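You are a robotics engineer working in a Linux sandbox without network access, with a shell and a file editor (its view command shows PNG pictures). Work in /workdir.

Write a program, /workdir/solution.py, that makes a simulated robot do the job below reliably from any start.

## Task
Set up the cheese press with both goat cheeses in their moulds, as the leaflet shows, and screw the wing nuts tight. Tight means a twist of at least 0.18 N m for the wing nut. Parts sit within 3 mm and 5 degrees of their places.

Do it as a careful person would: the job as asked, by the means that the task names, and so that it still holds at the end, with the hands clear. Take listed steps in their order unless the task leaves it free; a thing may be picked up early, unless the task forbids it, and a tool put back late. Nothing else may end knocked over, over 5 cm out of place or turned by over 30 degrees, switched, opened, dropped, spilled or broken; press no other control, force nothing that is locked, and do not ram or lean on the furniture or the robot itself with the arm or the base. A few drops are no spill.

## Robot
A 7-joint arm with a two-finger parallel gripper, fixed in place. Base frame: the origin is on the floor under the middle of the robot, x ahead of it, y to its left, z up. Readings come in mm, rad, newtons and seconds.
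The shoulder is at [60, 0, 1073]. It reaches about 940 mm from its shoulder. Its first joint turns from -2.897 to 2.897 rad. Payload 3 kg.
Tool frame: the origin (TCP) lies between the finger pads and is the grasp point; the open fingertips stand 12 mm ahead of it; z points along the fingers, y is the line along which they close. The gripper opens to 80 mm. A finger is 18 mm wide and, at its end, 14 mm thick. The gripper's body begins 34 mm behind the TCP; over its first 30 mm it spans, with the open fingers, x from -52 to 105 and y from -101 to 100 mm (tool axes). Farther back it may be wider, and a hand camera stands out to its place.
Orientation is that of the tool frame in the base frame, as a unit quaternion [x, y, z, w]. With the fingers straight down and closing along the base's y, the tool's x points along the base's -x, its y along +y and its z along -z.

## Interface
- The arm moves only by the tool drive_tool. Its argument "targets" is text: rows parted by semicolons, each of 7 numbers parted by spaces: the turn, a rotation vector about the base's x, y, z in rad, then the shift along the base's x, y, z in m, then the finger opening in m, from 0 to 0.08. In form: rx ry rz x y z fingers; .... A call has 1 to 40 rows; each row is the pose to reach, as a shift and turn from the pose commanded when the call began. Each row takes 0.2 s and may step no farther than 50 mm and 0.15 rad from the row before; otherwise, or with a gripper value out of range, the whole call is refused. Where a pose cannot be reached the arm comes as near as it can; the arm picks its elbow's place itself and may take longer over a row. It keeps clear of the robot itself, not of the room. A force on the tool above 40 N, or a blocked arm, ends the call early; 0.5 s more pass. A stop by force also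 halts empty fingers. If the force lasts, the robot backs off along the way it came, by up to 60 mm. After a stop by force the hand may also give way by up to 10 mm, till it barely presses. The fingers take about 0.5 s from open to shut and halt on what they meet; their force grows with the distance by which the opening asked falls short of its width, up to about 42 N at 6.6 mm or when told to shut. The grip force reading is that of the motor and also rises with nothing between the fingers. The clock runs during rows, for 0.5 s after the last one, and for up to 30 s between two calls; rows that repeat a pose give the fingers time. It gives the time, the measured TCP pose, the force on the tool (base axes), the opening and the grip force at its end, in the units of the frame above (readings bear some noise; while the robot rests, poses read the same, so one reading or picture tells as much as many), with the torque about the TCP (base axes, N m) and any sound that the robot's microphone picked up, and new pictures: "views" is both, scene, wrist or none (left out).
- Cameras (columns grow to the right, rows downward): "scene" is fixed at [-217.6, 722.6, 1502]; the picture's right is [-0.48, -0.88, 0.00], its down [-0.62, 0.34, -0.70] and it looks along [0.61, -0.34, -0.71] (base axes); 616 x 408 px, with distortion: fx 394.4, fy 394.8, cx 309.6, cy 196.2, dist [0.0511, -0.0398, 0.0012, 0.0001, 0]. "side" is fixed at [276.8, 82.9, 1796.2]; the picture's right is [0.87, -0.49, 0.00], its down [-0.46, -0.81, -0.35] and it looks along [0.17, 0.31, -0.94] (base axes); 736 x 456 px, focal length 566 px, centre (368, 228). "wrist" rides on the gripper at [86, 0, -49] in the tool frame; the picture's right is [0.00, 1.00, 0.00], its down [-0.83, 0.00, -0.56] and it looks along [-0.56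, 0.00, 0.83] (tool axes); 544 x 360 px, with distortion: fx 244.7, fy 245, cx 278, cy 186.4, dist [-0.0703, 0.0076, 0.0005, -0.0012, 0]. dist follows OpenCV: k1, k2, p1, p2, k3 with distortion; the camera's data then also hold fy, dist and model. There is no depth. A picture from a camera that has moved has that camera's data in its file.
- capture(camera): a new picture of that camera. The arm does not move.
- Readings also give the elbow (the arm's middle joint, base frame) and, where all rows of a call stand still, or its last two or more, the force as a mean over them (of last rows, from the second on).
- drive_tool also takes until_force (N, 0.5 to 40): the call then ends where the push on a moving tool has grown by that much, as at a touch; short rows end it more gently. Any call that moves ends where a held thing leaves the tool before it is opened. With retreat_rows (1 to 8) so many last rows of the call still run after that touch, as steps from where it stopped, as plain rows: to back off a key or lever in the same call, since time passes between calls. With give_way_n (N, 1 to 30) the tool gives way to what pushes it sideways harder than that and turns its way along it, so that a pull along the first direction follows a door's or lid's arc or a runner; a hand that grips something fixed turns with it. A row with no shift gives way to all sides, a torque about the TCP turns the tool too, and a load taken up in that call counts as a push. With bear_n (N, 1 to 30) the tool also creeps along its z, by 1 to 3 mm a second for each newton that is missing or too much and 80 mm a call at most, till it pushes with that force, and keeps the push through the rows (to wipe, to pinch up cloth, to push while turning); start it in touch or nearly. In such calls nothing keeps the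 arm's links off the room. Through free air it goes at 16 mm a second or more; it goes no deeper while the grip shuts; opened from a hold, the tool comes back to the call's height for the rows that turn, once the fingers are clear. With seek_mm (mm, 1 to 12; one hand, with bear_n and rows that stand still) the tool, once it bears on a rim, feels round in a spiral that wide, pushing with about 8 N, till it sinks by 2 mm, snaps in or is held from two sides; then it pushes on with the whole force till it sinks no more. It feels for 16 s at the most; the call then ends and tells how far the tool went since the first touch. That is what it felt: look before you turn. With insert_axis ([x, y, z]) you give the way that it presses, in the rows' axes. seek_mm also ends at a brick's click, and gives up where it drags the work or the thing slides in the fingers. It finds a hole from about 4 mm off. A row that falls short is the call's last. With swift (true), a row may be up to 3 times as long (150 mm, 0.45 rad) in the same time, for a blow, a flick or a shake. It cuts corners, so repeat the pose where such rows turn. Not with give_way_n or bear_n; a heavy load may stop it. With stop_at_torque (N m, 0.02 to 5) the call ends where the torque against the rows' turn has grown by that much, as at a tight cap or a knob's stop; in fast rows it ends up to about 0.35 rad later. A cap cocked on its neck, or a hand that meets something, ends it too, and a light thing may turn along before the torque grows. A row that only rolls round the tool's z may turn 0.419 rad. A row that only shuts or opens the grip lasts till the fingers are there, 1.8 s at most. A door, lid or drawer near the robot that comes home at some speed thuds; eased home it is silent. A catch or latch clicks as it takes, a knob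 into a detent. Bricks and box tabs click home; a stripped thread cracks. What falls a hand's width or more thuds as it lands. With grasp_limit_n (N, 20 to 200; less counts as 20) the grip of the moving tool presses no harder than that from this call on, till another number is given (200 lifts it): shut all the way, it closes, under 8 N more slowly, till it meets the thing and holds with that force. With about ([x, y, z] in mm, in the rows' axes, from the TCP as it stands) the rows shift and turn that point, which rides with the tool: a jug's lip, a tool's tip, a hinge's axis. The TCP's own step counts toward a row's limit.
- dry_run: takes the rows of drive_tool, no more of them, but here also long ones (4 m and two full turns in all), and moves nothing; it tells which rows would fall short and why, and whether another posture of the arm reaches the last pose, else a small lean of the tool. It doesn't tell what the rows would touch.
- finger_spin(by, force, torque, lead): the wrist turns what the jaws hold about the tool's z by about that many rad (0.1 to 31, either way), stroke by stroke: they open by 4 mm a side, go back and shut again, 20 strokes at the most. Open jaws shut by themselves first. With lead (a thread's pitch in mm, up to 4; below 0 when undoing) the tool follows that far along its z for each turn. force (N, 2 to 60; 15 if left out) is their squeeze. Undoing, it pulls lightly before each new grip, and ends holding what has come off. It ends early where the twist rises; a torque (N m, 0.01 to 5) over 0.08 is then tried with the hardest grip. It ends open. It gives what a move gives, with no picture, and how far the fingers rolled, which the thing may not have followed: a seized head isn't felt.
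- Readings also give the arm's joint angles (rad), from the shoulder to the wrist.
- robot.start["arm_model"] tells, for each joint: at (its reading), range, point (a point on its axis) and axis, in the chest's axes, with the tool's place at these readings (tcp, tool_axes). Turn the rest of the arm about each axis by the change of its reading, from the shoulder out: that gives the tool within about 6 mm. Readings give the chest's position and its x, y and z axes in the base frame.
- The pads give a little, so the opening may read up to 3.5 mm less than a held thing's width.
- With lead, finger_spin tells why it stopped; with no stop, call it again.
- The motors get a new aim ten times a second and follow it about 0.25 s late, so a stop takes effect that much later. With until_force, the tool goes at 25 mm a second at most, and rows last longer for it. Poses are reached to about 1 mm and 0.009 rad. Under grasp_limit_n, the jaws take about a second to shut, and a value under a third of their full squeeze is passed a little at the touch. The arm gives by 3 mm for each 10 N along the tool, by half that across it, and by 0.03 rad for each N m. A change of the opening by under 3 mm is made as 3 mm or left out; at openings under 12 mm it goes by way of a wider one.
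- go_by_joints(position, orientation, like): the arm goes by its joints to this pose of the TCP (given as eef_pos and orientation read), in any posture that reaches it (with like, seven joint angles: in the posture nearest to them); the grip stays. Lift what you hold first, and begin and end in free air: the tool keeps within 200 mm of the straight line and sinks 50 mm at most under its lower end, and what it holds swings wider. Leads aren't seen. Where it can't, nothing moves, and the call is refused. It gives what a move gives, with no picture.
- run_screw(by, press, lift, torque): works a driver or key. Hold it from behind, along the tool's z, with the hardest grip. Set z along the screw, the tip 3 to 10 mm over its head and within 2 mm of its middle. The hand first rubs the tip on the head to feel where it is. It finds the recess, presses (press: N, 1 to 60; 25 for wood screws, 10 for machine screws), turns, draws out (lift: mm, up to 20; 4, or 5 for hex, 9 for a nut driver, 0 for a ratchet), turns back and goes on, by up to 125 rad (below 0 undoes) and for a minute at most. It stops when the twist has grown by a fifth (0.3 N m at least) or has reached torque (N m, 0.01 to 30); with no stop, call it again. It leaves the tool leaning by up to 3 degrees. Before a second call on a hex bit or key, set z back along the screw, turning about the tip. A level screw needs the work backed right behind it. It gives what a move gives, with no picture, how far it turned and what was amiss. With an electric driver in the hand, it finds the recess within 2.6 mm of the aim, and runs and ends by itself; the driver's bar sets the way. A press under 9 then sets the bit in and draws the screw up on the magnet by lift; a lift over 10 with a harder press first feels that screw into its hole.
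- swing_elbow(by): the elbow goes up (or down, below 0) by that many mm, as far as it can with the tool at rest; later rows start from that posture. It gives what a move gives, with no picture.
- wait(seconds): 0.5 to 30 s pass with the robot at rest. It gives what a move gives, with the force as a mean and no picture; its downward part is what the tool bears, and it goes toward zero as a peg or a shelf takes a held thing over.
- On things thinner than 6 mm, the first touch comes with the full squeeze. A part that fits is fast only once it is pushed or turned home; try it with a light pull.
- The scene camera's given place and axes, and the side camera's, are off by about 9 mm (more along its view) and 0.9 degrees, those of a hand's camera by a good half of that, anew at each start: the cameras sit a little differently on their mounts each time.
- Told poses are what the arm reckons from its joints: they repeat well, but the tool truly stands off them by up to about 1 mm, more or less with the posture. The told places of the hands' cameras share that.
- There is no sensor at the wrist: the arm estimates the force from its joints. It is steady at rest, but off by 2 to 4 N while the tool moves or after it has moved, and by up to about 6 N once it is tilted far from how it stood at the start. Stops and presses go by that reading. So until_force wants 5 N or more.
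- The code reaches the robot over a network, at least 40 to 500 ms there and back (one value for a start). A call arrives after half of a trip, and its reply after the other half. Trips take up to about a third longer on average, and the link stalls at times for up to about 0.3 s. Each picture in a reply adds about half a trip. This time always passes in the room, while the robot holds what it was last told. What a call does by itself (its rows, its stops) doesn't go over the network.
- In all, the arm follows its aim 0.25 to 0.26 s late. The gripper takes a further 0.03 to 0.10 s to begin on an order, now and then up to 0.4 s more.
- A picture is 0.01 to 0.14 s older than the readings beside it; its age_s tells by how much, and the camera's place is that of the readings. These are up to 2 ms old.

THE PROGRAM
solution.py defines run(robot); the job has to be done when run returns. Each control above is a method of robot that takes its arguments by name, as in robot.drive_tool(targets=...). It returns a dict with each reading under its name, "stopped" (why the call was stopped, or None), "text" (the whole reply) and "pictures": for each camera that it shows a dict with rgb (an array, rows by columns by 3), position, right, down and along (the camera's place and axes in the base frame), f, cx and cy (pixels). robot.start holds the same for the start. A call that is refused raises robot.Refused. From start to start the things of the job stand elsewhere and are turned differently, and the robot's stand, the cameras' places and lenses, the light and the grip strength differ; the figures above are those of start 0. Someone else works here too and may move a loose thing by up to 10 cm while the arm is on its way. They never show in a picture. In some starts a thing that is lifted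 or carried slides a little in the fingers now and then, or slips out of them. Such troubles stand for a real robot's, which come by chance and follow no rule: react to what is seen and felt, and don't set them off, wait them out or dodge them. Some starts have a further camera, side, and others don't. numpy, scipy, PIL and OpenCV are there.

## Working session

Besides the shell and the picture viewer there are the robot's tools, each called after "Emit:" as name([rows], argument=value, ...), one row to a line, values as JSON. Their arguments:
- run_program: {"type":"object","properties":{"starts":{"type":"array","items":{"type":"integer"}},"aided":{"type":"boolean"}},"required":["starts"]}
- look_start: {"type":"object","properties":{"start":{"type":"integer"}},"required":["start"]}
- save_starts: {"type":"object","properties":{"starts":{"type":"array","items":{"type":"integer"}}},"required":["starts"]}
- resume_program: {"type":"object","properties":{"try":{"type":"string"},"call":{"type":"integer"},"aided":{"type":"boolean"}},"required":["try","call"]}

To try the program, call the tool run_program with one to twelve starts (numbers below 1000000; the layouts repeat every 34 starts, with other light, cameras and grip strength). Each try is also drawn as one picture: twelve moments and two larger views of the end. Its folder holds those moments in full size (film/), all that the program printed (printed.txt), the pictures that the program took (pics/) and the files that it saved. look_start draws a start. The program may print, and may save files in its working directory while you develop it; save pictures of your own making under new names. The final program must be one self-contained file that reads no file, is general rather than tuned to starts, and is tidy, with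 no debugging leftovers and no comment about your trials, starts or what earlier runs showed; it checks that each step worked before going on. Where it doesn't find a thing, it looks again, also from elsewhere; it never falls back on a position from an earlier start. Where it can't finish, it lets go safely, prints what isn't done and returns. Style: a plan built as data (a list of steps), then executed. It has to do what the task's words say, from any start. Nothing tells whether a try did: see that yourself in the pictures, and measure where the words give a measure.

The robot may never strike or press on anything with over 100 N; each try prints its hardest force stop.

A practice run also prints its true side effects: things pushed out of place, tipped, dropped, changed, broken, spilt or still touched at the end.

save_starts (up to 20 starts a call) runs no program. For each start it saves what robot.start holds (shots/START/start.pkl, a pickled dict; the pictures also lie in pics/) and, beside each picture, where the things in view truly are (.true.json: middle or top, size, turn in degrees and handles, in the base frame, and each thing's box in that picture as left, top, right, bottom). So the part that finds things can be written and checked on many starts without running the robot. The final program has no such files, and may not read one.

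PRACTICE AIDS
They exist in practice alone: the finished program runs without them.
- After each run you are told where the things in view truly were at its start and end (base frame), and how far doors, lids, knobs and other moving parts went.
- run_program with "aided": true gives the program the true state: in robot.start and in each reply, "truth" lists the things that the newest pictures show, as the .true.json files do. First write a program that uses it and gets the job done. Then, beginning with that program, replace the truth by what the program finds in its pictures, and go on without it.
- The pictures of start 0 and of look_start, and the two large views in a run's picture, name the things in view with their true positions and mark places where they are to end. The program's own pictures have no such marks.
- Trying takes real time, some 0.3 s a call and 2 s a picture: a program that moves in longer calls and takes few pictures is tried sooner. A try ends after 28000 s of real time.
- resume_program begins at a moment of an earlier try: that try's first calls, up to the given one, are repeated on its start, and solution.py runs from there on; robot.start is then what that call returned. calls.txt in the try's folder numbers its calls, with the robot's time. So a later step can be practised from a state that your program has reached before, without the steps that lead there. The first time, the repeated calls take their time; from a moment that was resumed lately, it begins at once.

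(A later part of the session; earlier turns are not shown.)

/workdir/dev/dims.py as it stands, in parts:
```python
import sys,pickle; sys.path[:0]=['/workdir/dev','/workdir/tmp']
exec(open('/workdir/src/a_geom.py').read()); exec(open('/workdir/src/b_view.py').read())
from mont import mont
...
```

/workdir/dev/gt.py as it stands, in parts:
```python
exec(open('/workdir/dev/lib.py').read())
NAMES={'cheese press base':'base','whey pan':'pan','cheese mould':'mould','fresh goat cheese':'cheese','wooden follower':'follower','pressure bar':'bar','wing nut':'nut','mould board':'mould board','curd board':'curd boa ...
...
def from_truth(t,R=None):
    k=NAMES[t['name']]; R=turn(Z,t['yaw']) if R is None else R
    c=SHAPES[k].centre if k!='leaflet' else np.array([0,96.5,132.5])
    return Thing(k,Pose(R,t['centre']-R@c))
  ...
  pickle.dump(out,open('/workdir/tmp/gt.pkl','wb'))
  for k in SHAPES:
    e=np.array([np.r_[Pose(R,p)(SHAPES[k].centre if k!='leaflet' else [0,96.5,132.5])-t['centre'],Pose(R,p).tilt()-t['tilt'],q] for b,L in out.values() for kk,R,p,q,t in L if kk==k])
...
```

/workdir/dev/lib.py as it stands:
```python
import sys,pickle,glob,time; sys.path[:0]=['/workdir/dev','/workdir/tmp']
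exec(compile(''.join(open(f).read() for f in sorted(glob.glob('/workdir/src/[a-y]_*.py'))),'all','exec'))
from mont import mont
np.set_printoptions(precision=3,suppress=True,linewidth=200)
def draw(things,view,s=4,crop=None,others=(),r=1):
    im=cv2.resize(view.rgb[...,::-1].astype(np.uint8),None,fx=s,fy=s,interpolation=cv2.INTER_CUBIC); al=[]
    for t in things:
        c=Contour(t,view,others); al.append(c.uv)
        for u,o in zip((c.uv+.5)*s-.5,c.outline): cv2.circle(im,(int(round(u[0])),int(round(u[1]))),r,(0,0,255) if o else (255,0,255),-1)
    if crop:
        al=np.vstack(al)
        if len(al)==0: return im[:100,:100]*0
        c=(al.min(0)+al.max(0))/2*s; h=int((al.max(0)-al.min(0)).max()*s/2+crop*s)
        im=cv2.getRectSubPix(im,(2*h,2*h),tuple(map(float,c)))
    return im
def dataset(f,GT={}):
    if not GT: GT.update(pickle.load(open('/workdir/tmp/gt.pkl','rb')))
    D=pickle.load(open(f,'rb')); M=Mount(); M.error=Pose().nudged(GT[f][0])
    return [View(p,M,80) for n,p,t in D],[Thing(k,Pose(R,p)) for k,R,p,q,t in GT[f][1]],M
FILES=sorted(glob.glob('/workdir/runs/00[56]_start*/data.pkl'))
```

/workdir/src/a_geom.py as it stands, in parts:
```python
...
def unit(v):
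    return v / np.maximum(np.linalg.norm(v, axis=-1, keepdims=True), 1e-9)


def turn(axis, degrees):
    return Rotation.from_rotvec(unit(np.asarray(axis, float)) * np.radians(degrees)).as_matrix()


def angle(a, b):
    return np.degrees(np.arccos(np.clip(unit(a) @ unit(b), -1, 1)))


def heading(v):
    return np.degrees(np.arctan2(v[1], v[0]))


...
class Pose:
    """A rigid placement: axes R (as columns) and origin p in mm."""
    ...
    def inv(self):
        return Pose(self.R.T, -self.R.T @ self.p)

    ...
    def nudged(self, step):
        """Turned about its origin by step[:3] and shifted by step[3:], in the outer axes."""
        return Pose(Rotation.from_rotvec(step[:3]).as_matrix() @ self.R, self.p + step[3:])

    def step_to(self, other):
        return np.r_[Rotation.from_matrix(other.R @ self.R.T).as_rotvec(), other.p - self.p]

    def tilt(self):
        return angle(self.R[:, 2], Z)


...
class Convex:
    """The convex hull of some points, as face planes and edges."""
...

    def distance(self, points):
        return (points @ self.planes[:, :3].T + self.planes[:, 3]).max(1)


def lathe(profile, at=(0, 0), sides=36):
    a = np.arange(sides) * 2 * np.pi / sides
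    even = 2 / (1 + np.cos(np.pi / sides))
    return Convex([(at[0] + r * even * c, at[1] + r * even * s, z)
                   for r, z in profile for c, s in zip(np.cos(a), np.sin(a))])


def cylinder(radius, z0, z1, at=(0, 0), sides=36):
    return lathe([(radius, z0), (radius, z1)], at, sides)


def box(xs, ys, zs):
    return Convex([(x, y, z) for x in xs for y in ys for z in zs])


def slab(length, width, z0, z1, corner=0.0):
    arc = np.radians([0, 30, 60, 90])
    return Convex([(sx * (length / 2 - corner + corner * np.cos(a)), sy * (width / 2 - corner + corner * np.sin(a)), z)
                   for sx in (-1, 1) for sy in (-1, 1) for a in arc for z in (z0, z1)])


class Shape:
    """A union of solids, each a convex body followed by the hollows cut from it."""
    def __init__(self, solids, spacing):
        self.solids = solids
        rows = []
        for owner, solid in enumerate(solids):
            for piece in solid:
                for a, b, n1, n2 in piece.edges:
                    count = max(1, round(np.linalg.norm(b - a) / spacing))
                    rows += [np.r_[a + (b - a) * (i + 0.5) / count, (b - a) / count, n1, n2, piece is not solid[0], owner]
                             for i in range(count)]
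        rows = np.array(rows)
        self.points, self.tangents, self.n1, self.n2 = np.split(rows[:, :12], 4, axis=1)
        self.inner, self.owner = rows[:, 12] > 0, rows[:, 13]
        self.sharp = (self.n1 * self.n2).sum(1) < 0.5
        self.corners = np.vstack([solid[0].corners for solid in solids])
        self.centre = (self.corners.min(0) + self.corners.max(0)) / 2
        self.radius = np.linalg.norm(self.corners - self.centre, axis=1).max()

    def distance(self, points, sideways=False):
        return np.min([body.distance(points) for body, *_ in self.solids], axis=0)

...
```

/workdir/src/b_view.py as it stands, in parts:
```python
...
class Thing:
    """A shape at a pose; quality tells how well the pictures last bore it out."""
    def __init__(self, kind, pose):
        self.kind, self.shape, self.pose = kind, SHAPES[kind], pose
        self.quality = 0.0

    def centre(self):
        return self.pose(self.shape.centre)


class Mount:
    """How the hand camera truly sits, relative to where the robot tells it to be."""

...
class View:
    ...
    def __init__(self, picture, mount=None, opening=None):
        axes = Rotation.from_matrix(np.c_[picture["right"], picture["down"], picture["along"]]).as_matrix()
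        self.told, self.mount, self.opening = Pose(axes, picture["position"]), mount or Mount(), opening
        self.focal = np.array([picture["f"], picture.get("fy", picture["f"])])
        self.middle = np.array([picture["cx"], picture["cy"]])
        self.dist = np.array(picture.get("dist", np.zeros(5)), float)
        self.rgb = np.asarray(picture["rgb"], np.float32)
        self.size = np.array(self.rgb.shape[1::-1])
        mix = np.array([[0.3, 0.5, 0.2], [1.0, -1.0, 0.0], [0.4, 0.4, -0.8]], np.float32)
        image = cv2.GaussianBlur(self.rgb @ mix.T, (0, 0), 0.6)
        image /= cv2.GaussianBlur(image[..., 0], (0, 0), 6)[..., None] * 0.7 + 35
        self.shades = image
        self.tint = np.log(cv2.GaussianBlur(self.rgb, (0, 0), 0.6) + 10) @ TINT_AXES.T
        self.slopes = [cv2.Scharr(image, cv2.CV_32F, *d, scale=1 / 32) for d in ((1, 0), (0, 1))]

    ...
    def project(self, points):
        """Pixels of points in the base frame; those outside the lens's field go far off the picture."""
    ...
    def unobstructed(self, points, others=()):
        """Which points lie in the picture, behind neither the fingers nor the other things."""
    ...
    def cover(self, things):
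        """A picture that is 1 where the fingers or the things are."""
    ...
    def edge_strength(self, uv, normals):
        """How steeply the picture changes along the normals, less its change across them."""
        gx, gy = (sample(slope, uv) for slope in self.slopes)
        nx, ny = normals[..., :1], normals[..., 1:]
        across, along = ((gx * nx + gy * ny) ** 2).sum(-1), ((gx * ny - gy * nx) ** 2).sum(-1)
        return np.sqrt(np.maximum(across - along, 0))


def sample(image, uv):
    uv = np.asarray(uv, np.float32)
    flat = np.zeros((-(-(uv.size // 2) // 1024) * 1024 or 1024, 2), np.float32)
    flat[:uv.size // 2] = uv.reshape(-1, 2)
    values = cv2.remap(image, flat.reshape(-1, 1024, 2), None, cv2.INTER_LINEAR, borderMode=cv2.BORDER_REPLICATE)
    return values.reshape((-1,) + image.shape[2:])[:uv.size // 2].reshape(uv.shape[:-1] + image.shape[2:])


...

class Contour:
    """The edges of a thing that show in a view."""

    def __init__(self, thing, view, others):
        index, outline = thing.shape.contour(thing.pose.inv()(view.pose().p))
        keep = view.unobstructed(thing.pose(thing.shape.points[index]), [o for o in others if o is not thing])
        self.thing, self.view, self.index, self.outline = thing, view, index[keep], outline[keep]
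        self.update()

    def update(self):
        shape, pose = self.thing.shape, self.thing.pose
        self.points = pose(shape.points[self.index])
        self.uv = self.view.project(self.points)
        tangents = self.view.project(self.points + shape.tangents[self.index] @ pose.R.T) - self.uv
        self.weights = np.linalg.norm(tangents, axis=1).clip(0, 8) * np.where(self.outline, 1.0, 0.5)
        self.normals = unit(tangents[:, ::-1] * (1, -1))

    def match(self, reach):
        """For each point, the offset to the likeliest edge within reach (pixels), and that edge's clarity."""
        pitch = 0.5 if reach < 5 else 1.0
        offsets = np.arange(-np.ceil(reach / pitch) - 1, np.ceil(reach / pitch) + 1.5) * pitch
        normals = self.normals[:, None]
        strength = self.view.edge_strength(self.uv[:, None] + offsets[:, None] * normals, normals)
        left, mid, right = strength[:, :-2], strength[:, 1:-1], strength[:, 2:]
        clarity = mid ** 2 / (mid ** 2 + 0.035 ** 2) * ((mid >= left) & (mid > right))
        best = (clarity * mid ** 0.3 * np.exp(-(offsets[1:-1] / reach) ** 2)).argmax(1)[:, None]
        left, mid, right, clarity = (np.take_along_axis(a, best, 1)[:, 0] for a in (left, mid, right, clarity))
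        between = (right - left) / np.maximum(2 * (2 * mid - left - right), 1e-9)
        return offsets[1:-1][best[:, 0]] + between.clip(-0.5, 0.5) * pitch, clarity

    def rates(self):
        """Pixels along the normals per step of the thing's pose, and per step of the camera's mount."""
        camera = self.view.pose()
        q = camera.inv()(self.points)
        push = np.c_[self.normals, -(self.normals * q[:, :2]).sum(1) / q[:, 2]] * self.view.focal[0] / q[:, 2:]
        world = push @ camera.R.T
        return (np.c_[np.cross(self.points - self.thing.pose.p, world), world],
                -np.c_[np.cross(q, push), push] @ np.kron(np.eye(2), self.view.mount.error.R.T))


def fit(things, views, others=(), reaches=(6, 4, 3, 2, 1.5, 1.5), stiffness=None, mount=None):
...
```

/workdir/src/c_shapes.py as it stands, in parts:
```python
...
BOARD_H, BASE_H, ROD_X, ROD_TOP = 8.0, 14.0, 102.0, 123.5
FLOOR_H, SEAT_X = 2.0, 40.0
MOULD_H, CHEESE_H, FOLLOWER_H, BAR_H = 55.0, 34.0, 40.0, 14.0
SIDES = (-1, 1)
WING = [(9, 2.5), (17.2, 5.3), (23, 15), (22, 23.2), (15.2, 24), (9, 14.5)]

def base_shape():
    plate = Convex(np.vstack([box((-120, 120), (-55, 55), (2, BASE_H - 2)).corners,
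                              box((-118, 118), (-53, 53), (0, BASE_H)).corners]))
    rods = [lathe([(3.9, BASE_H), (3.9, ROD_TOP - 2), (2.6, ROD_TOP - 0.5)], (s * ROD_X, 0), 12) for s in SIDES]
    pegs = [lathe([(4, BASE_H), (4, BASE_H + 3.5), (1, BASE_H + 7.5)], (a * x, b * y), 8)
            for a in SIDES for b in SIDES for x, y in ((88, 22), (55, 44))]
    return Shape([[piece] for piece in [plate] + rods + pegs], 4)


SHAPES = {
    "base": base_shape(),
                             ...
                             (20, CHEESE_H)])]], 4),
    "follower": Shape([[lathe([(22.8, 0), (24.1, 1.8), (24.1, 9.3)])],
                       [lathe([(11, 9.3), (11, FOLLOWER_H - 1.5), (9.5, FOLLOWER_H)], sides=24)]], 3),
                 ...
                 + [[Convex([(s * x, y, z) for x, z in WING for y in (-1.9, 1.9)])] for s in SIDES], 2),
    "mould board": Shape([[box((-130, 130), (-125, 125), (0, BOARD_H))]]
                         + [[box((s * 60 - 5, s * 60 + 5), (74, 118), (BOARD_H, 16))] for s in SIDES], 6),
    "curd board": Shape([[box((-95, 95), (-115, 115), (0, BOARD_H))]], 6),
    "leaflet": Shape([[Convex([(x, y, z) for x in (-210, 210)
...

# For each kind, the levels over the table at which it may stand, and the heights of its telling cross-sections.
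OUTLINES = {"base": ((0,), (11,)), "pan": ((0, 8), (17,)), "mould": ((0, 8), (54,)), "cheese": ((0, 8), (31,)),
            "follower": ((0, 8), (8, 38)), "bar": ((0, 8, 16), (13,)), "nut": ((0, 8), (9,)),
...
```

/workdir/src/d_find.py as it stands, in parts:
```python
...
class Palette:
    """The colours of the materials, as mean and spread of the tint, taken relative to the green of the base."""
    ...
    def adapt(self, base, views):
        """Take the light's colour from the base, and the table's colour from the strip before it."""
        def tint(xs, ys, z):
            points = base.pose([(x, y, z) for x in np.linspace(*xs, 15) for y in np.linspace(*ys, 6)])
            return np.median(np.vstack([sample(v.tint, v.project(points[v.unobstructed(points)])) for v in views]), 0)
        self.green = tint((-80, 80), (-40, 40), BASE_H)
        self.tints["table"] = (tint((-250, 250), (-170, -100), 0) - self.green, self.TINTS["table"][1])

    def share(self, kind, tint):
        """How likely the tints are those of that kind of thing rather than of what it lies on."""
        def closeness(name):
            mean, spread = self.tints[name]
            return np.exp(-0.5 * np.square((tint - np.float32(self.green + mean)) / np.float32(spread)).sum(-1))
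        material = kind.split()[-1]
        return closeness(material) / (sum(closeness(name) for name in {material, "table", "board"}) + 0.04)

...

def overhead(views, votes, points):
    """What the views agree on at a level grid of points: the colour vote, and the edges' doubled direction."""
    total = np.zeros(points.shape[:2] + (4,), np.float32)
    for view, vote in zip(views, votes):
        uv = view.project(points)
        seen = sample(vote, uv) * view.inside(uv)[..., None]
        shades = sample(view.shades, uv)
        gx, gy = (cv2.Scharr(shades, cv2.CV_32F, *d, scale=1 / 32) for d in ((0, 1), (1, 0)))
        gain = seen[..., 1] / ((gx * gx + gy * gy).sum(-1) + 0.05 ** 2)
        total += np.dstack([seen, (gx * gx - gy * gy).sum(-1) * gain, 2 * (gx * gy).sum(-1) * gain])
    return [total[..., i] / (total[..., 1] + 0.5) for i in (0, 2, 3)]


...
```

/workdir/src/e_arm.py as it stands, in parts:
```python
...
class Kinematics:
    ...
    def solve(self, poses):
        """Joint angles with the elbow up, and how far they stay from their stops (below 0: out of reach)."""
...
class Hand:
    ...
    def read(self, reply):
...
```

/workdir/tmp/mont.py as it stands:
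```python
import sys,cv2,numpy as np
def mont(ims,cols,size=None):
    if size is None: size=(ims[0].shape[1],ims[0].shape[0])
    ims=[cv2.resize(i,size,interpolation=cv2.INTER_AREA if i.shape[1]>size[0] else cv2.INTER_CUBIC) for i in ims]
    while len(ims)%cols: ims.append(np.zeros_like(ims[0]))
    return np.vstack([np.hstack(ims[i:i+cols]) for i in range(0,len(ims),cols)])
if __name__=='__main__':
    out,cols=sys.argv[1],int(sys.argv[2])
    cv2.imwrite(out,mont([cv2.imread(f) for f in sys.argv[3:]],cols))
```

```bash
cd /workdir && python3 - <<'E'
s=open('src/a_geom.py').read()
s=s.replace("def distance(self, points, sideways=False)","def distance(self, points)")
s=s.replace('''        self.radius = np.linalg.norm(self.corners - self.centre, axis=1).max()
''','''        self.radius = np.linalg.norm(self.corners - self.centre, axis=1).max()
        cloud = np.random.default_rng(0).uniform(self.corners.min(0), self.corners.max(0), (3000, 3))
        self.core = cloud[self.distance(cloud) < -1][:80]
''')
open('src/a_geom.py','w').write(s)

s=open('src/b_view.py').read()
s=s.replace('''        image = cv2.GaussianBlur(self.rgb @ mix.T, (0, 0), 0.6)
        image /= cv2.GaussianBlur(image[..., 0], (0, 0), 6)[..., None] * 0.7 + 35
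        self.shades = image
''','''        self.shades = cv2.GaussianBlur(self.rgb @ mix.T, (0, 0), 0.6)
        self.shades /= cv2.GaussianBlur(self.shades[..., 0], (0, 0), 6)[..., None] * 0.7 + 35
''').replace("cv2.Scharr(image,","cv2.Scharr(self.shades,")
s=s[:s.index('class Contour')]+'''class Contour:
    """The edges of a thing that show in a view."""

    def __init__(self, thing, view, others):
        shape, pose, eye = thing.shape, thing.pose, view.pose().p
        index, outline = shape.contour(pose.inv()(eye))
        keep = view.unobstructed(pose(shape.points[index]), [o for o in others if o is not thing])
        self.thing, self.view, self.points = thing, view, pose(shape.points[index[keep]])
        self.uv = view.project(self.points)
        tangents = view.project(self.points + shape.tangents[index[keep]] @ pose.R.T) - self.uv
        self.weights = np.linalg.norm(tangents, axis=1).clip(0, 8) * np.where(outline[keep], 1.0, 0.5)
        self.normals = unit(tangents[:, ::-1] * (1, -1))
        self.scale = view.focal[0] / max(np.linalg.norm(thing.centre() - eye), 90)

    def pixels(self, mm):
        return np.clip(mm * self.scale, 1.5, 16)

    def match(self, reach):
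        """For each point, the offset to the likeliest edge within reach (pixels), and that edge's clarity."""
        pitch = 0.5 if reach < 5 else 1.0
        offsets = np.arange(-np.ceil(reach / pitch) - 1, np.ceil(reach / pitch) + 1.5) * pitch
        normals = self.normals[:, None]
        strength = self.view.edge_strength(self.uv[:, None] + offsets[:, None] * normals, normals)
        left, mid, right = strength[:, :-2], strength[:, 1:-1], strength[:, 2:]
        clarity = mid ** 2 / (mid ** 2 + 0.035 ** 2) * ((mid >= left) & (mid > right))
        best = (clarity * mid ** 0.3 * np.exp(-(offsets[1:-1] / reach) ** 2)).argmax(1)[:, None]
        left, mid, right, clarity = (np.take_along_axis(a, best, 1)[:, 0] for a in (left, mid, right, clarity))
        between = (right - left) / np.maximum(2 * (2 * mid - left - right), 1e-9)
        return offsets[1:-1][best[:, 0]] + between.clip(-0.5, 0.5) * pitch, clarity

    def rates(self):
        """Pixels along the normals per step of the thing's pose, and per step of the camera's mount."""
        camera = self.view.pose()
        q = camera.inv()(self.points)
        push = np.c_[self.normals, -(self.normals * q[:, :2]).sum(1) / q[:, 2]] * self.view.focal[0] / q[:, 2:]
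        world = push @ camera.R.T
        return (np.c_[np.cross(self.points - self.thing.pose.p, world), world],
                -np.c_[np.cross(q, push), push] @ np.kron(np.eye(2), self.view.mount.error.R.T))


def fit(things, views, others=(), reaches=(5, 3, 2, 1.4, 1, 1), hold=0.0, mount=None):
    """Move the things (and the mount, if given) till their edges lie on those in the views.

    reaches tells how far off, in mm, an edge is sought in each round; hold ties each pose to where it began."""
    size = 6 * len(things) + 6
    begun = [thing.pose for thing in things]
    levers = np.concatenate([[(0.6 * t.shape.radius) ** 2] * 3 + [1] * 3 for t in things] + [[1000] * 3 + [1] * 3])
    ties = levers * hold * (np.arange(size) < size - 6)
    for reach in reaches:
        rows, misses, weights, scales = [np.zeros((0, size))], [[]], [[]], [[]]
        for i, thing in enumerate(things):
            for contour in contours(thing, views, others):
                miss, clarity = contour.match(contour.pixels(reach))
                row = np.zeros((len(miss), size))
                row[:, 6 * i:6 * i + 6], by_mount = contour.rates()
                if mount:
                    row[:, -6:] = by_mount
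                rows.append(row)
                misses.append(miss)
                weights.append(clarity * contour.weights)
                scales.append(np.full(len(miss), 0.35 * contour.pixels(reach)))
        rows, misses, weights, scales = (np.concatenate(a) for a in (rows, misses, weights, scales))
        pull = ties * np.concatenate([t.pose.step_to(b) for t, b in zip(things, begun)] + [np.zeros(6)])
        step = np.zeros(size)
        for _ in range(4):
            w = weights / (1 + ((misses - rows @ step) / scales) ** 2)
            step = np.linalg.solve(rows.T @ (rows * w[:, None]) + np.diag(ties + levers), rows.T @ (w * misses) + pull)
        for i, thing in enumerate(things):
            thing.pose = thing.pose.nudged(step[6 * i:6 * i + 6])
        if mount:
            mount.error = mount.error.nudged(step[-6:])


def contours(thing, views, others):
    return [c for c in (Contour(thing, view, others) for view in views) if len(c.points)]


def support(thing, views, others=()):
    """The share of the thing's visible edges that the views show, and the length of these edges in mm."""
    found = total = length = 0.0
    for contour in contours(thing, views, others):
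        reach = contour.pixels(1.1)
        miss, clarity = contour.match(reach)
        found += (contour.weights * np.sqrt(clarity) * np.exp(-(miss / (0.87 * reach)) ** 2)).sum()
        total += contour.weights.sum()
        length += contour.weights.sum() / contour.scale
    return found / max(total, 1.0), length
'''
open('src/b_view.py','w').write(s)

s=open('src/c_shapes.py').read()
s=s[:s.index('\n# For each kind')]
s=s[:s.index('SHAPES = {')]+'''class Kind:
    """A kind of thing: its shape and how to look for it.

    levels: heights over the table at which it stands; sections: heights of its telling cross-sections;
    yaws: its headings; tumbles: the tilts at which it may lie when it is not upright."""

    def __init__(self, solids, spacing, levels=(0, BOARD_H), sections=(), yaws=(0,), tumbles=()):
        self.shape = Shape(solids, spacing)
        self.levels, self.sections, self.yaws, self.tumbles = levels, sections, yaws, tumbles


KINDS = {
    "base": Kind(base_solids(), 4, (0,), (11,), range(0, 180, 5)),
    "leaflet": Kind([[Convex([(x, y, z) for x in (-210, 210)
                              for y, z in ((0, 1.5), (3, 0), (146, 266), (149, 264.5))])]],
                    12, (0,), (3, 25, 60), range(-45, 46, 3)),
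    "mould board": Kind([[box((-130, 130), (-125, 125), (0, BOARD_H))]]
                        + [[box((s * 60 - 5, s * 60 + 5), (74, 118), (BOARD_H, 16))] for s in SIDES],
                        6, (0,), (7,), range(-44, 45, 4)),
    "curd board": Kind([[box((-95, 95), (-115, 115), (0, BOARD_H))]], 6, (0,), (7,), range(-44, 45, 4)),
    "pan": Kind([[slab(166, 78, 0, 18, 4), slab(162, 74, FLOOR_H, 18, 2)]]
                + [[cylinder(32, FLOOR_H, 6, (s * SEAT_X, 0)), cylinder(29.3, FLOOR_H, 6, (s * SEAT_X, 0))]
                   for s in SIDES], 4, sections=(17,), yaws=range(0, 180, 6)),
    "mould": Kind([[lathe([(26.5, 0), (28.1, 2), (28.1, MOULD_H)]), cylinder(25, 0, MOULD_H)]],
                  4, sections=(54,), tumbles=(90,)),
    "cheese": Kind([[lathe([(20, 0), (22.1, 0.9), (23, 3), (23, CHEESE_H - 3), (22.1, CHEESE_H - 0.9), (20, CHEESE_H)])]],
                   4, sections=(31,), tumbles=(90,)),
    "bar": Kind([[box((-118, 118), (-15, 15), (0, BAR_H))]
                 + [cylinder(4.75, 0, BAR_H, (s * ROD_X, 0), 16) for s in SIDES]],
                4, (0, BOARD_H, 16), (13,), range(0, 180, 4)),
    "follower": Kind([[lathe([(22.8, 0), (24.1, 1.8), (24.1, 9.3)])],
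                      [lathe([(11, 9.3), (11, FOLLOWER_H - 1.5), (9.5, FOLLOWER_H)], sides=24)]],
                     3, sections=(8, 38), tumbles=(112,)),
    "nut": Kind([[cylinder(9.4, 0, 13.2, sides=20), cylinder(4.4, 0, 13.2, sides=12)]]
                + [[Convex([(s * x, y, z) for x, z in WING for y in (-1.9, 1.9)])] for s in SIDES],
                2, tumbles=(0, 90, 125, 165)),
}
'''
s=s.replace("def base_shape","def base_solids").replace("return Shape([[piece] for piece in [plate] + rods + pegs], 4)","return [[piece] for piece in [plate] + rods + pegs]")
open('src/c_shapes.py','w').write(s)
s=open('src/b_view.py').read()
s=s.replace("SHAPES[kind]","KINDS[kind].shape")
open('src/b_view.py','w').write(s)

s=open('src/d_find.py').read()
s=s[:s.index('def overhead(')]+'''class Search:
    """Looks for one kind of thing within reach (along x and y) of a pose on the table."""
    CELL = 3.0

    def __init__(self, kind, views, others, palette, middle, reach):
        self.kind, self.views, self.others, self.palette, self.middle = kind, views, list(others), palette, middle
        self.grid = np.moveaxis(np.mgrid[-reach[0]:reach[0]:self.CELL, -reach[1]:reach[1]:self.CELL, :1], 0, -1)[:, :, 0]
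        tall = [o for o in others if "board" not in o.kind or "board" in kind]
        frees = [1.0 - view.cover(tall) for view in views]
        self.votes = [np.float32(np.dstack([palette.share(kind, v.tint) * free, free])) for v, free in zip(views, frees)]

    def overhead(self, z):
        """What the views agree on at that height: the share of the colour, and the edges' doubled direction."""
        total = np.zeros(self.grid.shape[:2] + (4,), np.float32)
        points = self.middle(self.grid + Z * z)
        for view, vote in zip(self.views, self.votes):
            uv = view.project(points)
            seen, shades = sample(vote, uv) * view.inside(uv)[..., None], sample(view.shades, uv)
            gx, gy = (cv2.Scharr(shades, cv2.CV_32F, *d, scale=1 / 32) for d in ((0, 1), (1, 0)))
            xx, yy, xy = (cv2.transform(a * b, np.ones((1, 3))) for a, b in ((gx, gx), (gy, gy), (gx, gy)))
            gain = seen[..., 1] / (xx + yy + 0.05 ** 2)
            total += np.dstack([seen, (xx - yy) * gain, 2 * xy * gain])
        return [total[..., i] / (total[..., 1] + 0.5) for i in (0, 2, 3)]

    def peaks(self, score, least):
        found = np.argwhere((score == cv2.dilate(score, np.ones((9, 9)))) & (score > max(least, 0.12 * score.max())))
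        return sorted(map(tuple, found), key=lambda peak: -score[peak])[:6]

    def upright(self):
        """Groups of poses to start from, around the places where the shape's cross-sections match."""
        kind = KINDS[self.kind]
        half = int(min(kind.shape.radius * 1.2 + 15, 230) / self.CELL)
        patch = np.moveaxis(np.mgrid[-half:half + 1, -half:half + 1, :1], 0, -1).reshape(-1, 3) * self.CELL
        scores = np.zeros((len(kind.levels), len(kind.yaws)) + self.grid.shape[:2], np.float32)
        for z in kind.sections:
            layers = [self.overhead(level + z) for level in kind.levels]
            section = np.float32(kind.shape.distance(patch + Z * z)).reshape(2 * half + 1, -1)
            for i, yaw in enumerate(kind.yaws):
                distance = cv2.warpAffine(section, cv2.getRotationMatrix2D((half, half), yaw, 1), section.shape,
                                          borderValue=99)
                nx, ny = np.gradient(distance.clip(None, 20), self.CELL)
                inside, ring = distance < self.CELL / 2, (distance > 4) & (distance < 14)
                band = np.exp(-0.5 * (distance / 2.5) ** 2)
                band /= (band * (nx * nx + ny * ny)).sum()
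                kernels = inside / inside.sum() - 0.5 * ring / ring.sum(), band * (nx * nx - ny * ny), band * 2 * nx * ny
                for j, layer in enumerate(layers):
                    colour, a, b = (cv2.filter2D(image, -1, kernel, borderType=cv2.BORDER_CONSTANT)
                                    for image, kernel in zip(layer, kernels))
                    scores[j, i] += colour.clip(0) * (a + b + 0.03).clip(0)
        for x, y in self.peaks(scores.max((0, 1)), 0.01):
            j, i = np.unravel_index(scores[..., x, y].argmax(), scores.shape[:2])
            pose = self.middle @ Pose(turn(Z, kind.yaws[i]), self.grid[x, y] + Z * kind.levels[j])
            top = Pose(p=Z * kind.sections[0])
            leans = [turn(turn(Z, a) @ X, min(16, 600 / reach)) for a, reach in
                     ((0, 10), (180, 10), (90, kind.shape.radius), (270, kind.shape.radius))]
            yield [pose] + [pose @ top @ Pose(R) @ top.inv() for R in leans if len(kind.levels) > 1]

    def tumbled(self):
        """Groups of poses to start from, in all attitudes, around the patches of the thing's colour."""
        shape = KINDS[self.kind].shape
        height = BOARD_H / 2 + 0.4 * shape.radius
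        patches = cv2.GaussianBlur(self.overhead(height)[0], (0, 0), 0.45 * shape.radius / self.CELL)
        for peak in self.peaks(patches, 0.12):
            yield attitudes(self.kind, self.middle(self.grid[peak] + Z * height))

    def find(self, count):
        """Up to so many things that the views bear out."""
        kind, found = KINDS[self.kind], []
        for groups in [self.upright] * bool(kind.sections) + [self.tumbled] * bool(kind.tumbles):
            for poses in groups():
                centre = poses[0](kind.shape.centre)
                if any(np.linalg.norm(t.centre() - centre) < 0.7 * kind.shape.radius for t in found):
                    continue
                thing = best_fit(self.kind, poses, self.views, self.others + found, self.palette)
                if thing.quality > 0.3 and not any(thing.overlaps(o) for o in self.others + found):
                    found = sorted(found + [thing], key=lambda t: -t.quality)[:count]
                if len(found) == count and found[-1].quality > 0.5:
                    return found
        return found


def attitudes(kind, centre):
    """Poses in all the ways in which a thing may lie with its middle there."""
    turns = [turn(Z, yaw) @ turn(X, tilt) for tilt in KINDS[kind].tumbles for yaw in range(0, 360 if tilt else 180, 30)]
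    return [Pose(R, centre - R @ KINDS[kind].shape.centre) for R in turns]


def nearest_views(centre, views, count=4):
    showing = [view for view in views if view.unobstructed(centre[None])[0]]
    return sorted(showing, key=lambda view: np.linalg.norm(view.pose().p - centre))[:count]


def best_fit(kind, poses, views, others, palette):
    """The thing, fitted from each of the poses, at the one whose edges and colour the views bear out best."""
    trials = [Thing(kind, pose) for pose in poses]
    views = nearest_views(poses[0](trials[0].shape.core[0]), views)
    for reaches, keep in (((9, 6, 4), 5), ((4, 3, 2, 1.4, 1, 1), 1)):
        for thing in trials:
            fit([thing], views, others, reaches)
            thing.edges,thing.colour=support(thing, views, others)[0],palette.match(thing, views, others)
            thing.quality = thing.edges * min(1, thing.colour / 0.5) ** 0.5
        trials = sorted(trials, key=lambda thing: -thing.quality)[:keep]
    return trials[0]
'''
open('src/d_find.py','w').write(s)
s=open('src/b_view.py').read()
s=s.replace('''        return self.pose(self.shape.centre)
''','''        return self.pose(self.shape.centre)

    def overlaps(self, other):
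        return (other.shape.distance((other.pose.inv() @ self.pose)(self.shape.core)) < -2).mean() > 0.15
''')
open('src/b_view.py','w').write(s)
E
sed -i 's/SHAPES\[k\]/KINDS[k].shape/g; s/in SHAPES/in KINDS/' dev/gt.py
sed -i 's/for u,o in zip((c.uv+.5)\*s-.5,c.outline): cv2.circle(im,(int(round(u\[0\])),int(round(u\[1\]))),r,(0,0,255) if o else (255,0,255),-1)/for u in (c.uv+.5)*s-.5: cv2.circle(im,(int(round(u[0])),int(round(u[1]))),r,(0,0,255),-1)/' dev/lib.py
cat > tmp/h3.py <<'E'
exec(open('/workdir/dev/lib.py').read())
bf=best_fit; LOG=[]
def best_fit(*a):
    t=bf(*a); LOG.append(t); return t
for f in FILES[int(sys.argv[1])::2]:
    V,T,M=dataset(f); V=V[:10]; gt=M.error; M.error=Pose(); P=Palette(); t0=time.time()
    B=Search('base',V[:1],[],P,Pose(p=(520,150,740)),(400,560)).find(1)[0]; q0=B.quality
    B.pose=Pose(turn(Z,heading(B.pose.R[:,0])),(*B.pose.p[:2],740))
    if B.pose.R[:,1]@B.pose.p<0: B.pose=B.pose@Pose(turn(Z,180))
    fit([B],V,reaches=(20,16,12,9,6,4,3,2,1.5,1),mount=M)
    print(f[23:-9].ljust(3),'%.2f'%q0,gt.step_to(M.error)[3:].round(1),end=' ')
    P.adapt(B,V); known=[B]; mid=Pose(turn(Z,heading(B.pose.R[:,0])),(*B.pose((0,50,0))[:2],740))
    for k,n in [('leaflet',1),('mould board',1),('curd board',1),('pan',1),('mould',2),('cheese',2),('bar',1),('follower',2),('nut',2)]:
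        LOG.clear(); found=Search(k,V,known,P,mid,(560,320)).find(n); known+=found; r=[]
        for t in found:
            g=min((x for x in T if x.kind==k),key=lambda x:np.linalg.norm(x.centre()-t.centre()))
            r.append('%.0f/%.0f(%.2f,%.2f)'%(np.linalg.norm(g.centre()-t.centre()),angle(g.pose.R[:,2],t.pose.R[:,2]),t.edges,t.colour))
        print('|',k[:3],' '.join(r),*['x%.2f'%t.quality for t in LOG if t not in found],end=' ')
    print('%.1fs'%(time.time()-t0),flush=True)
E
export OMP_NUM_THREADS=1 OPENBLAS_NUM_THREADS=1; python3 tmp/h3.py 0 > tmp/o0 2>&1 & python3 tmp/h3.py 1 > tmp/o1 2>&1; wait; cat tmp/o0 tmp/o1
```

```text
4   0.76 [0.2 0.2 1.5] | lea 1/1(0.97,0.96) | mou 2/0(0.52,0.66) | cur 2/0(0.80,0.70) | pan 4/2(0.60,0.91) | mou 2/0(0.78,0.77) 1/0(0.74,0.67) | che 2/2(0.91,0.86) 2/0(0.91,0.89) | bar 3/1(0.83,0.93) | fol 1/1(0.75,0.68) 2/0(0.73,0.74) | nut 1/6(0.71,0.93) 1/2(0.64,0.84) 25.0s
11  0.73 [-0.6 -2.3  3.3] | lea 5/2(0.88,0.77) | mou 5/0(0.64,0.65) | cur 4/1(0.77,0.65) | pan 6/6(0.61,0.87) | mou 4/3(0.77,0.74) 4/1(0.76,0.71) | che 4/2(0.90,0.88) 5/1(0.89,0.84) | bar 5/1(0.79,0.83) | fol 4/1(0.78,0.54) 4/0(0.75,0.60) | nut 5/6(0.69,0.88) 5/1(0.68,0.92) 23.2s
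18  0.76 [-0.7 -1.2  2.8] | lea 5/2(0.91,0.81) | mou 4/0(0.55,0.58) | cur 3/0(0.84,0.72) | pan 6/2(0.69,0.92) | mou 4/0(0.85,0.56) 4/1(0.83,0.49) | che 3/1(0.96,0.91) 3/1(0.96,0.94) | bar 4/1(0.92,0.90) | fol 4/1(0.84,0.66) 4/1(0.84,0.66) | nut 3/0(0.75,0.92) 4/1(0.75,0.88) 17.8s
20  0.85 [-0.3 -1.1  1.5] | lea 5/2(0.95,0.75) | mou 2/0(0.71,0.67) | cur 2/0(0.83,0.68) | pan 4/2(0.69,0.87) | mou 2/0(0.86,0.64) 3/0(0.85,0.68) | che 2/1(0.95,0.89) 2/1(0.87,0.82) | bar 3/1(0.83,0.84) | fol 2/1(0.81,0.66) 2/1(0.75,0.72) | nut 2/1(0.80,0.87) 3/0(0.75,0.90) 22.6s
29  0.79 [ 0.1 -2.1  2.4] | lea 3/1(0.95,0.77) | mou 4/0(0.64,0.78) | cur 4/0(0.75,0.77) | pan 5/4(0.65,0.91) | mou 3/2(0.79,0.74) 4/1(0.77,0.75) | che 4/1(0.86,0.88) 4/2(0.85,0.79) | bar 5/0(0.73,0.89) | fol 4/0(0.78,0.64) 4/1(0.77,0.66) | nut 4/1(0.65,0.88) 4/30(0.44,0.87) x0.25 x0.18 x0.11 31.0s
33  0.77 [-0.2 -2.4  3.8] | lea 4/2(0.88,0.78) | mou 5/0(0.56,0.70) | cur 5/1(0.82,0.71) | pan 6/0(0.62,0.91) | mou 7/0(0.80,0.74) 5/0(0.76,0.68) | che 5/1(0.95,0.91) 5/1(0.88,0.86) | bar 7/50(0.55,0.86) | fol 5/0(0.75,0.61) 5/0(0.74,0.69) | nut 5/1(0.72,0.92) 5/1(0.66,0.93) 21.1s
8   0.75 [-0.2 -0.7  2.4] | lea 7/3(0.86,0.79) | mou 3/0(0.58,0.61) | cur 3/0(0.80,0.72) | pan 5/2(0.61,0.89) | mou 4/0(0.85,0.84) 3/0(0.80,0.77) | che 3/1(0.94,0.91) 3/1(0.90,0.84) | bar 4/3(0.82,0.90) | fol 2/0(0.80,0.62) 3/1(0.77,0.67) | nut 2/2(0.79,0.85) 4/2(0.69,0.85) x0.22 x0.16 32.4s
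6   0.75 [ 0.9 -1.8  2. ] | lea 5/2(0.93,0.82) | mou 2/0(0.51,0.64) | cur 3/0(0.79,0.76) | pan 4/0(0.65,0.91) | mou 3/0(0.83,0.76) 3/1(0.82,0.70) | che 4/0(0.96,0.88) 4/0(0.95,0.83) | bar 3/2(0.86,0.87) | fol 4/0(0.81,0.57) 4/0(0.81,0.56) | nut 3/2(0.75,0.83) 4/1(0.75,0.80) 25.3s
13  0.78 [-0.1 -1.4  2.6] | lea 5/2(0.97,0.96) | mou 3/0(0.54,0.59) | cur 4/0(0.85,0.68) | pan 8/2(0.66,0.94) | mou 4/0(0.82,0.72) 4/0(0.80,0.70) | che 3/0(0.94,0.94) 4/0(0.90,0.88) | bar 5/2(0.88,0.92) | fol 4/1(0.80,0.60) 4/0(0.80,0.59) | nut 4/1(0.77,0.88) 4/1(0.69,0.85) 25.1s
19  0.78 [-0.  -1.4  2.4] | lea 4/1(0.97,0.78) | mou 29/0(0.45,0.66) x0.38 x0.40 x0.34 x0.37 | cur 3/0(0.85,0.79) | pan 7/2(0.66,0.91) | mou 4/0(0.86,0.74) 3/0(0.84,0.68) | che 3/1(0.95,0.90) 3/1(0.92,0.85) | bar 4/3(0.89,0.91) | fol 3/0(0.80,0.62) 4/0(0.78,0.66) | nut 2/2(0.75,0.86) 2/2(0.72,0.77) 22.4s
26  0.75 [-0.2 -1.5  2.8] | lea 3/1(0.94,0.78) | mou 3/1(0.53,0.69) | cur 4/1(0.79,0.72) | pan 4/1(0.67,0.92) | mou 4/0(0.85,0.75) 3/1(0.80,0.69) | che 4/0(0.96,0.92) 4/0(0.94,0.90) | bar 4/4(0.88,0.88) | fol 4/1(0.80,0.63) 5/0(0.79,0.70) | nut 5/1(0.76,0.89) 4/1(0.74,0.82) 21.2s
31  0.83 [ 0.1 -0.4  1.4] | lea 23/3(0.50,0.68) x0.00 x0.00 | mou 2/0(0.54,0.66) | cur 2/0(0.89,0.63) | pan 2/6(0.68,0.92) | mou 2/0(0.87,0.64) 2/0(0.86,0.55) | che 2/1(0.96,0.68) 2/1(0.95,0.65) | bar 2/3(0.89,0.84) | fol 1/0(0.84,0.40) 2/0(0.81,0.36) | nut 1/1(0.80,0.82) 2/1(0.80,0.87) 22.6s
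7   0.80 [ 0.1 -1.3  3.2] | lea 4/3(0.91,0.73) | mou 4/0(0.55,0.41) x0.38 x0.38 x0.33 x0.33 | cur 4/0(0.77,0.75) | pan 5/0(0.65,0.87) | mou 4/0(0.82,0.74) 4/1(0.80,0.68) | che 4/1(0.93,0.87) 4/1(0.91,0.91) | bar 5/1(0.89,0.87) | fol 4/0(0.80,0.55) 4/0(0.74,0.67) | nut 4/1(0.77,0.85) 4/1(0.71,0.86) 29.8s
9   0.74 [-0.2 -0.2  2.1] | lea 4/2(0.77,0.72) | mou 3/0(0.46,0.82) x0.33 x0.31 x0.32 | cur 2/0(0.84,0.61) | pan 4/1(0.60,0.91) | mou 3/0(0.77,0.80) 2/0(0.72,0.66) | che 2/0(0.91,0.91) 2/1(0.91,0.91) | bar 23/18(0.52,0.83) | fol 1/1(0.78,0.58) 2/0(0.77,0.56) | nut 2/1(0.69,0.87) 3/1(0.61,0.89) 27.1s
```

```bash
cd /workdir && python3 - <<'E'
s=open('src/b_view.py').read()
s=s.replace('''    ties = levers * hold * (np.arange(size) < size - 6)
''','''    ties = levers * np.concatenate([hold + KINDS[t.kind].flat * np.array([1e3, 1e3, 0, 0, 0, 5]) for t in things]
                                   + [np.zeros(6)])
''')
open('src/b_view.py','w').write(s)
s=open('src/c_shapes.py').read()
s=s.replace('''yaws, tumbles


''','''yaws, tumbles
        self.flat = len(levels) == 1


''')
open('src/c_shapes.py','w').write(s)
s=open('src/d_find.py').read()
a=s.index("            top = Pose(p=Z"); b=s.index("    def tumbled")
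s=s[:a]+'''            yield leanings(self.kind, pose)

'''+s[b:]
s=s.replace('''def attitudes(''','''def leanings(kind, pose):
    """The pose, and others near it: slid along its length, or leaning as on a board's edge."""
    radius, top = KINDS[kind].shape.radius, Pose(p=Z * max(KINDS[kind].sections, default=0))
    slides = [Pose(p=X * s * 9) for s in SIDES if radius > 50]
    leans = [top @ Pose(turn(axis, s * degrees)) @ top.inv() for s in SIDES
             for axis, degrees in ((X, 15), (Y, min(15, 600 / radius))) if not KINDS[kind].flat]
    return [pose] + [pose @ change for change in slides + leans]


def attitudes(''')
s=s.replace("def best_fit(kind, poses, views, others, palette):","def best_fit(kind, poses, views, others, palette, reach=5):")
s=s.replace("(((9, 6, 4), 5), ((4, 3, 2, 1.4, 1, 1), 1))","(((reach, 0.75 * reach, 3.5), 6), ((3.5, 3, 2, 1.4, 1, 1), 1))")
s=s.replace('''for groups in [self.upright] * bool(kind.sections) + [self.tumbled] * bool(kind.tumbles):
            for poses in groups():''','''for groups, reach in [(self.upright, 5)] * bool(kind.sections) + [(self.tumbled, 9)] * bool(kind.tumbles):
            for poses in groups():''').replace("self.others + found, self.palette)","self.others + found, self.palette, reach)")
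s=s.replace("found[-1].quality > 0.5:","found[-1].quality > 0.42:")
open('src/d_find.py','w').write(s)
s=open('tmp/h3.py').read()
s=s.replace("V=V[:10];","V=[V[i] for i in (0,1,2,3,7,8,9,10,11,13)];").replace("P.adapt(B,V);","P.adapt(B,V); V=V[:7];")
open('tmp/h3.py','w').write(s)
E
export OMP_NUM_THREADS=1 OPENBLAS_NUM_THREADS=1; python3 tmp/h3.py 0 > tmp/o0 2>&1 & python3 tmp/h3.py 1 > tmp/o1 2>&1; wait; cat tmp/o0 tmp/o1 | sed -E 's/,[01]\.[0-9]+\)/)/g; s/\(0\./(./g'
```

```text
4   0.74 [ 0.2  0.4 -0.4] | lea  x0.00 x0.17 x0.00 x0.00 x0.00 x0.15 | mou 0/0(.51) | cur 0/1(.80) | pan 5/2(.57) | mou 1/0(.80) 1/0(.75) | che 0/2(.90) 1/2(.89) | bar 1/0(.86) | fol 0/0(.80) 1/1(.75) | nut 0/5(.72) 1/4(.60) 28.5s
11  0.73 [-0.  -0.   0.5] | lea 8/3(.95) | mou 1/0(.65) | cur 1/0(.79) | pan 4/8(.58) | mou 1/0(.79) 1/1(.78) | che 1/1(.90) 1/1(.88) | bar 1/1(.78) | fol 1/1(.78) 1/0(.77) | nut 1/1(.70) 1/7(.70) 25.2s
18  0.76 [-0.   0.4 -0.5] | lea 7/3(.96) | mou 0/0(.52) | cur 1/1(.84) | pan 2/2(.69) | mou 0/0(.85) 0/1(.84) | che 0/1(.93) 0/1(.93) | bar 1/1(.91) | fol 0/1(.84) 0/1(.79) | nut 1/1(.74) 0/1(.74) 23.1s
20  0.78 [0.  0.3 0.1] | lea 5/2(.95) | mou 1/0(.70) | cur 1/0(.82) | pan 3/1(.69) | mou 0/0(.87) 1/0(.86) | che 0/1(.91) 1/1(.84) | bar 1/1(.81) | fol 0/1(.88) 0/1(.78) | nut 1/0(.76) 3/16(.58) 23.6s
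29  0.77 [-0.2  0.7  0.2] | lea  x0.00 x0.00 x0.20 | mou 1/0(.66) | cur 1/0(.80) | pan 8/5(.66) | mou 1/0(.80) 1/0(.78) | che 1/1(.86) 1/2(.80) | bar 1/0(.74) | fol 1/1(.81) 0/1(.77) | nut 1/1(.68) 1/1(.63) 23.7s
33  0.65 [-0.1  1.  -0.6] | lea 6/3(.90) | mou 0/0(.55) | cur 0/0(.80) | pan 5/6(.62) | mou 1/0(.80) 1/0(.77) | che 0/1(.91) 1/1(.89) | bar 12/23(.52) | fol 1/0(.76) 1/1(.75) | nut 1/3(.73) 1/0(.66) 26.9s
8   0.62 [ 0.3  0.6 -0.2] | lea 7/2(.93) | mou 0/0(.56) | cur 0/0(.80) | pan 2/3(.61) | mou 0/0(.86) 0/0(.81) | che 0/1(.94) 1/1(.91) | bar 1/1(.84) | fol 0/0(.83) 0/1(.77) | nut 1/1(.78) 1/0(.72) x0.23 x0.21 27.5s
6   0.74 [0.  0.5 0.2] | lea 7/3(.95) | mou 1/0(.50) | cur 1/0(.78) | pan 3/2(.61) | mou 1/0(.84) 0/1(.82) | che 1/0(.94) 1/1(.92) | bar 1/1(.90) | fol 1/1(.81) 1/1(.79) | nut 1/3(.75) 2/1(.71) 25.1s
13  0.78 [0.2 0.  0.2] | lea 35/3(.31) x0.00 x0.00 | mou 1/0(.52) | cur 1/0(.85) | pan 3/2(.64) | mou 0/0(.82) 1/0(.81) | che 1/0(.92) 1/1(.91) | bar 1/1(.88) | fol 1/1(.82) 1/1(.78) | nut 1/2(.77) 1/2(.68) 19.8s
19  0.77 [ 0.2  0.2 -0.2] | lea 6/2(.95) | mou 20/0(.45) | cur 0/0(.87) | pan 1/1(.64) | mou 0/0(.87) 0/1(.86) | che 0/0(.94) 1/1(.91) | bar 1/2(.89) | fol 0/1(.86) 1/0(.84) | nut 0/0(.73) 0/1(.73) 18.1s
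26  0.54 [ 0.1  0.6 -0.2] | lea 48/2(.37) x0.00 x0.28 x0.02 | mou 0/0(.52) | cur 1/0(.82) | pan 0/1(.69) | mou 0/0(.85) 1/0(.80) | che 0/0(.95) 1/1(.94) | bar 1/2(.88) | fol 1/0(.83) 1/0(.78) | nut 1/1(.76) 0/1(.71) 18.0s
31  0.82 [ 0.3 -0.6  0.8] | lea  x0.00 x0.00 x0.18 x0.00 x0.00 x0.00 | mou 2/0(.56) | cur 1/0(.86) | pan 3/2(.68) | mou 1/0(.88) 1/0(.87) | che 1/1(.94) 2/2(.93) | bar 2/0(.91) | fol 1/0(.86) 1/0(.80) | nut 1/1(.79) 1/0(.79) 18.7s
7   0.80 [-0.   0.5 -0.4] | lea 5/3(.92) | mou 0/0(.51) | cur 1/0(.75) | pan 2/1(.65) | mou 0/0(.82) 0/1(.80) | che 0/2(.92) 0/1(.87) | bar 1/1(.89) | fol 1/0(.79) 0/0(.74) | nut 0/1(.71) 0/1(.71) 24.8s
9   0.64 [ 0.5 -0.2  0.1] | lea 8/3(.95) | mou 1/0(.45) | cur 1/0(.83) | pan 2/2(.60) | mou 1/0(.80) 1/0(.74) | che 1/1(.92) 1/1(.90) | bar 18/18(.57) | fol 2/1(.79) 1/1(.76) | nut 2/3(.65) 2/3(.64) 24.4s
```

```bash
cd /workdir && cat > tmp/v2.py <<'E'
exec(open('/workdir/dev/lib.py').read())
ims=[]
for n,k in(('33','bar'),('9','bar')):
    f=[f for f in FILES if f[23:-9]==n][0]
    V,T,M=dataset(f); t=[t for t in T if t.kind==k][0]; print(t.pose.R,t.pose.p)
    for v in (V[1],V[6],V[7]): ims.append(draw([t],v,5,8,T))
for n in('11','29','20'):
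    f=[f for f in FILES if f[23:-9]==n][0]
    V,T,M=dataset(f); t=[t for t in T if t.kind=='pan'][0]; print(t.pose.tilt())
    for v in nearest_views(t.centre(),V,2): ims.append(draw([t],v,5,8,T))
cv2.imwrite('tmp/m1.png',mont(ims,3,(520,520)))
E
python3 tmp/v2.py
```

```text
[[-0.836 -0.465  0.293]
 [ 0.547 -0.75   0.372]
 [ 0.047  0.471  0.881]] [423.836 740.372 752.393]
[[-0.267 -0.85   0.455]
 [ 0.963 -0.256  0.087]
 [ 0.043  0.461  0.886]] [766.64  262.705 752.826]
1.2689273070313474
5.251967458391344
4.5033250173331645
```

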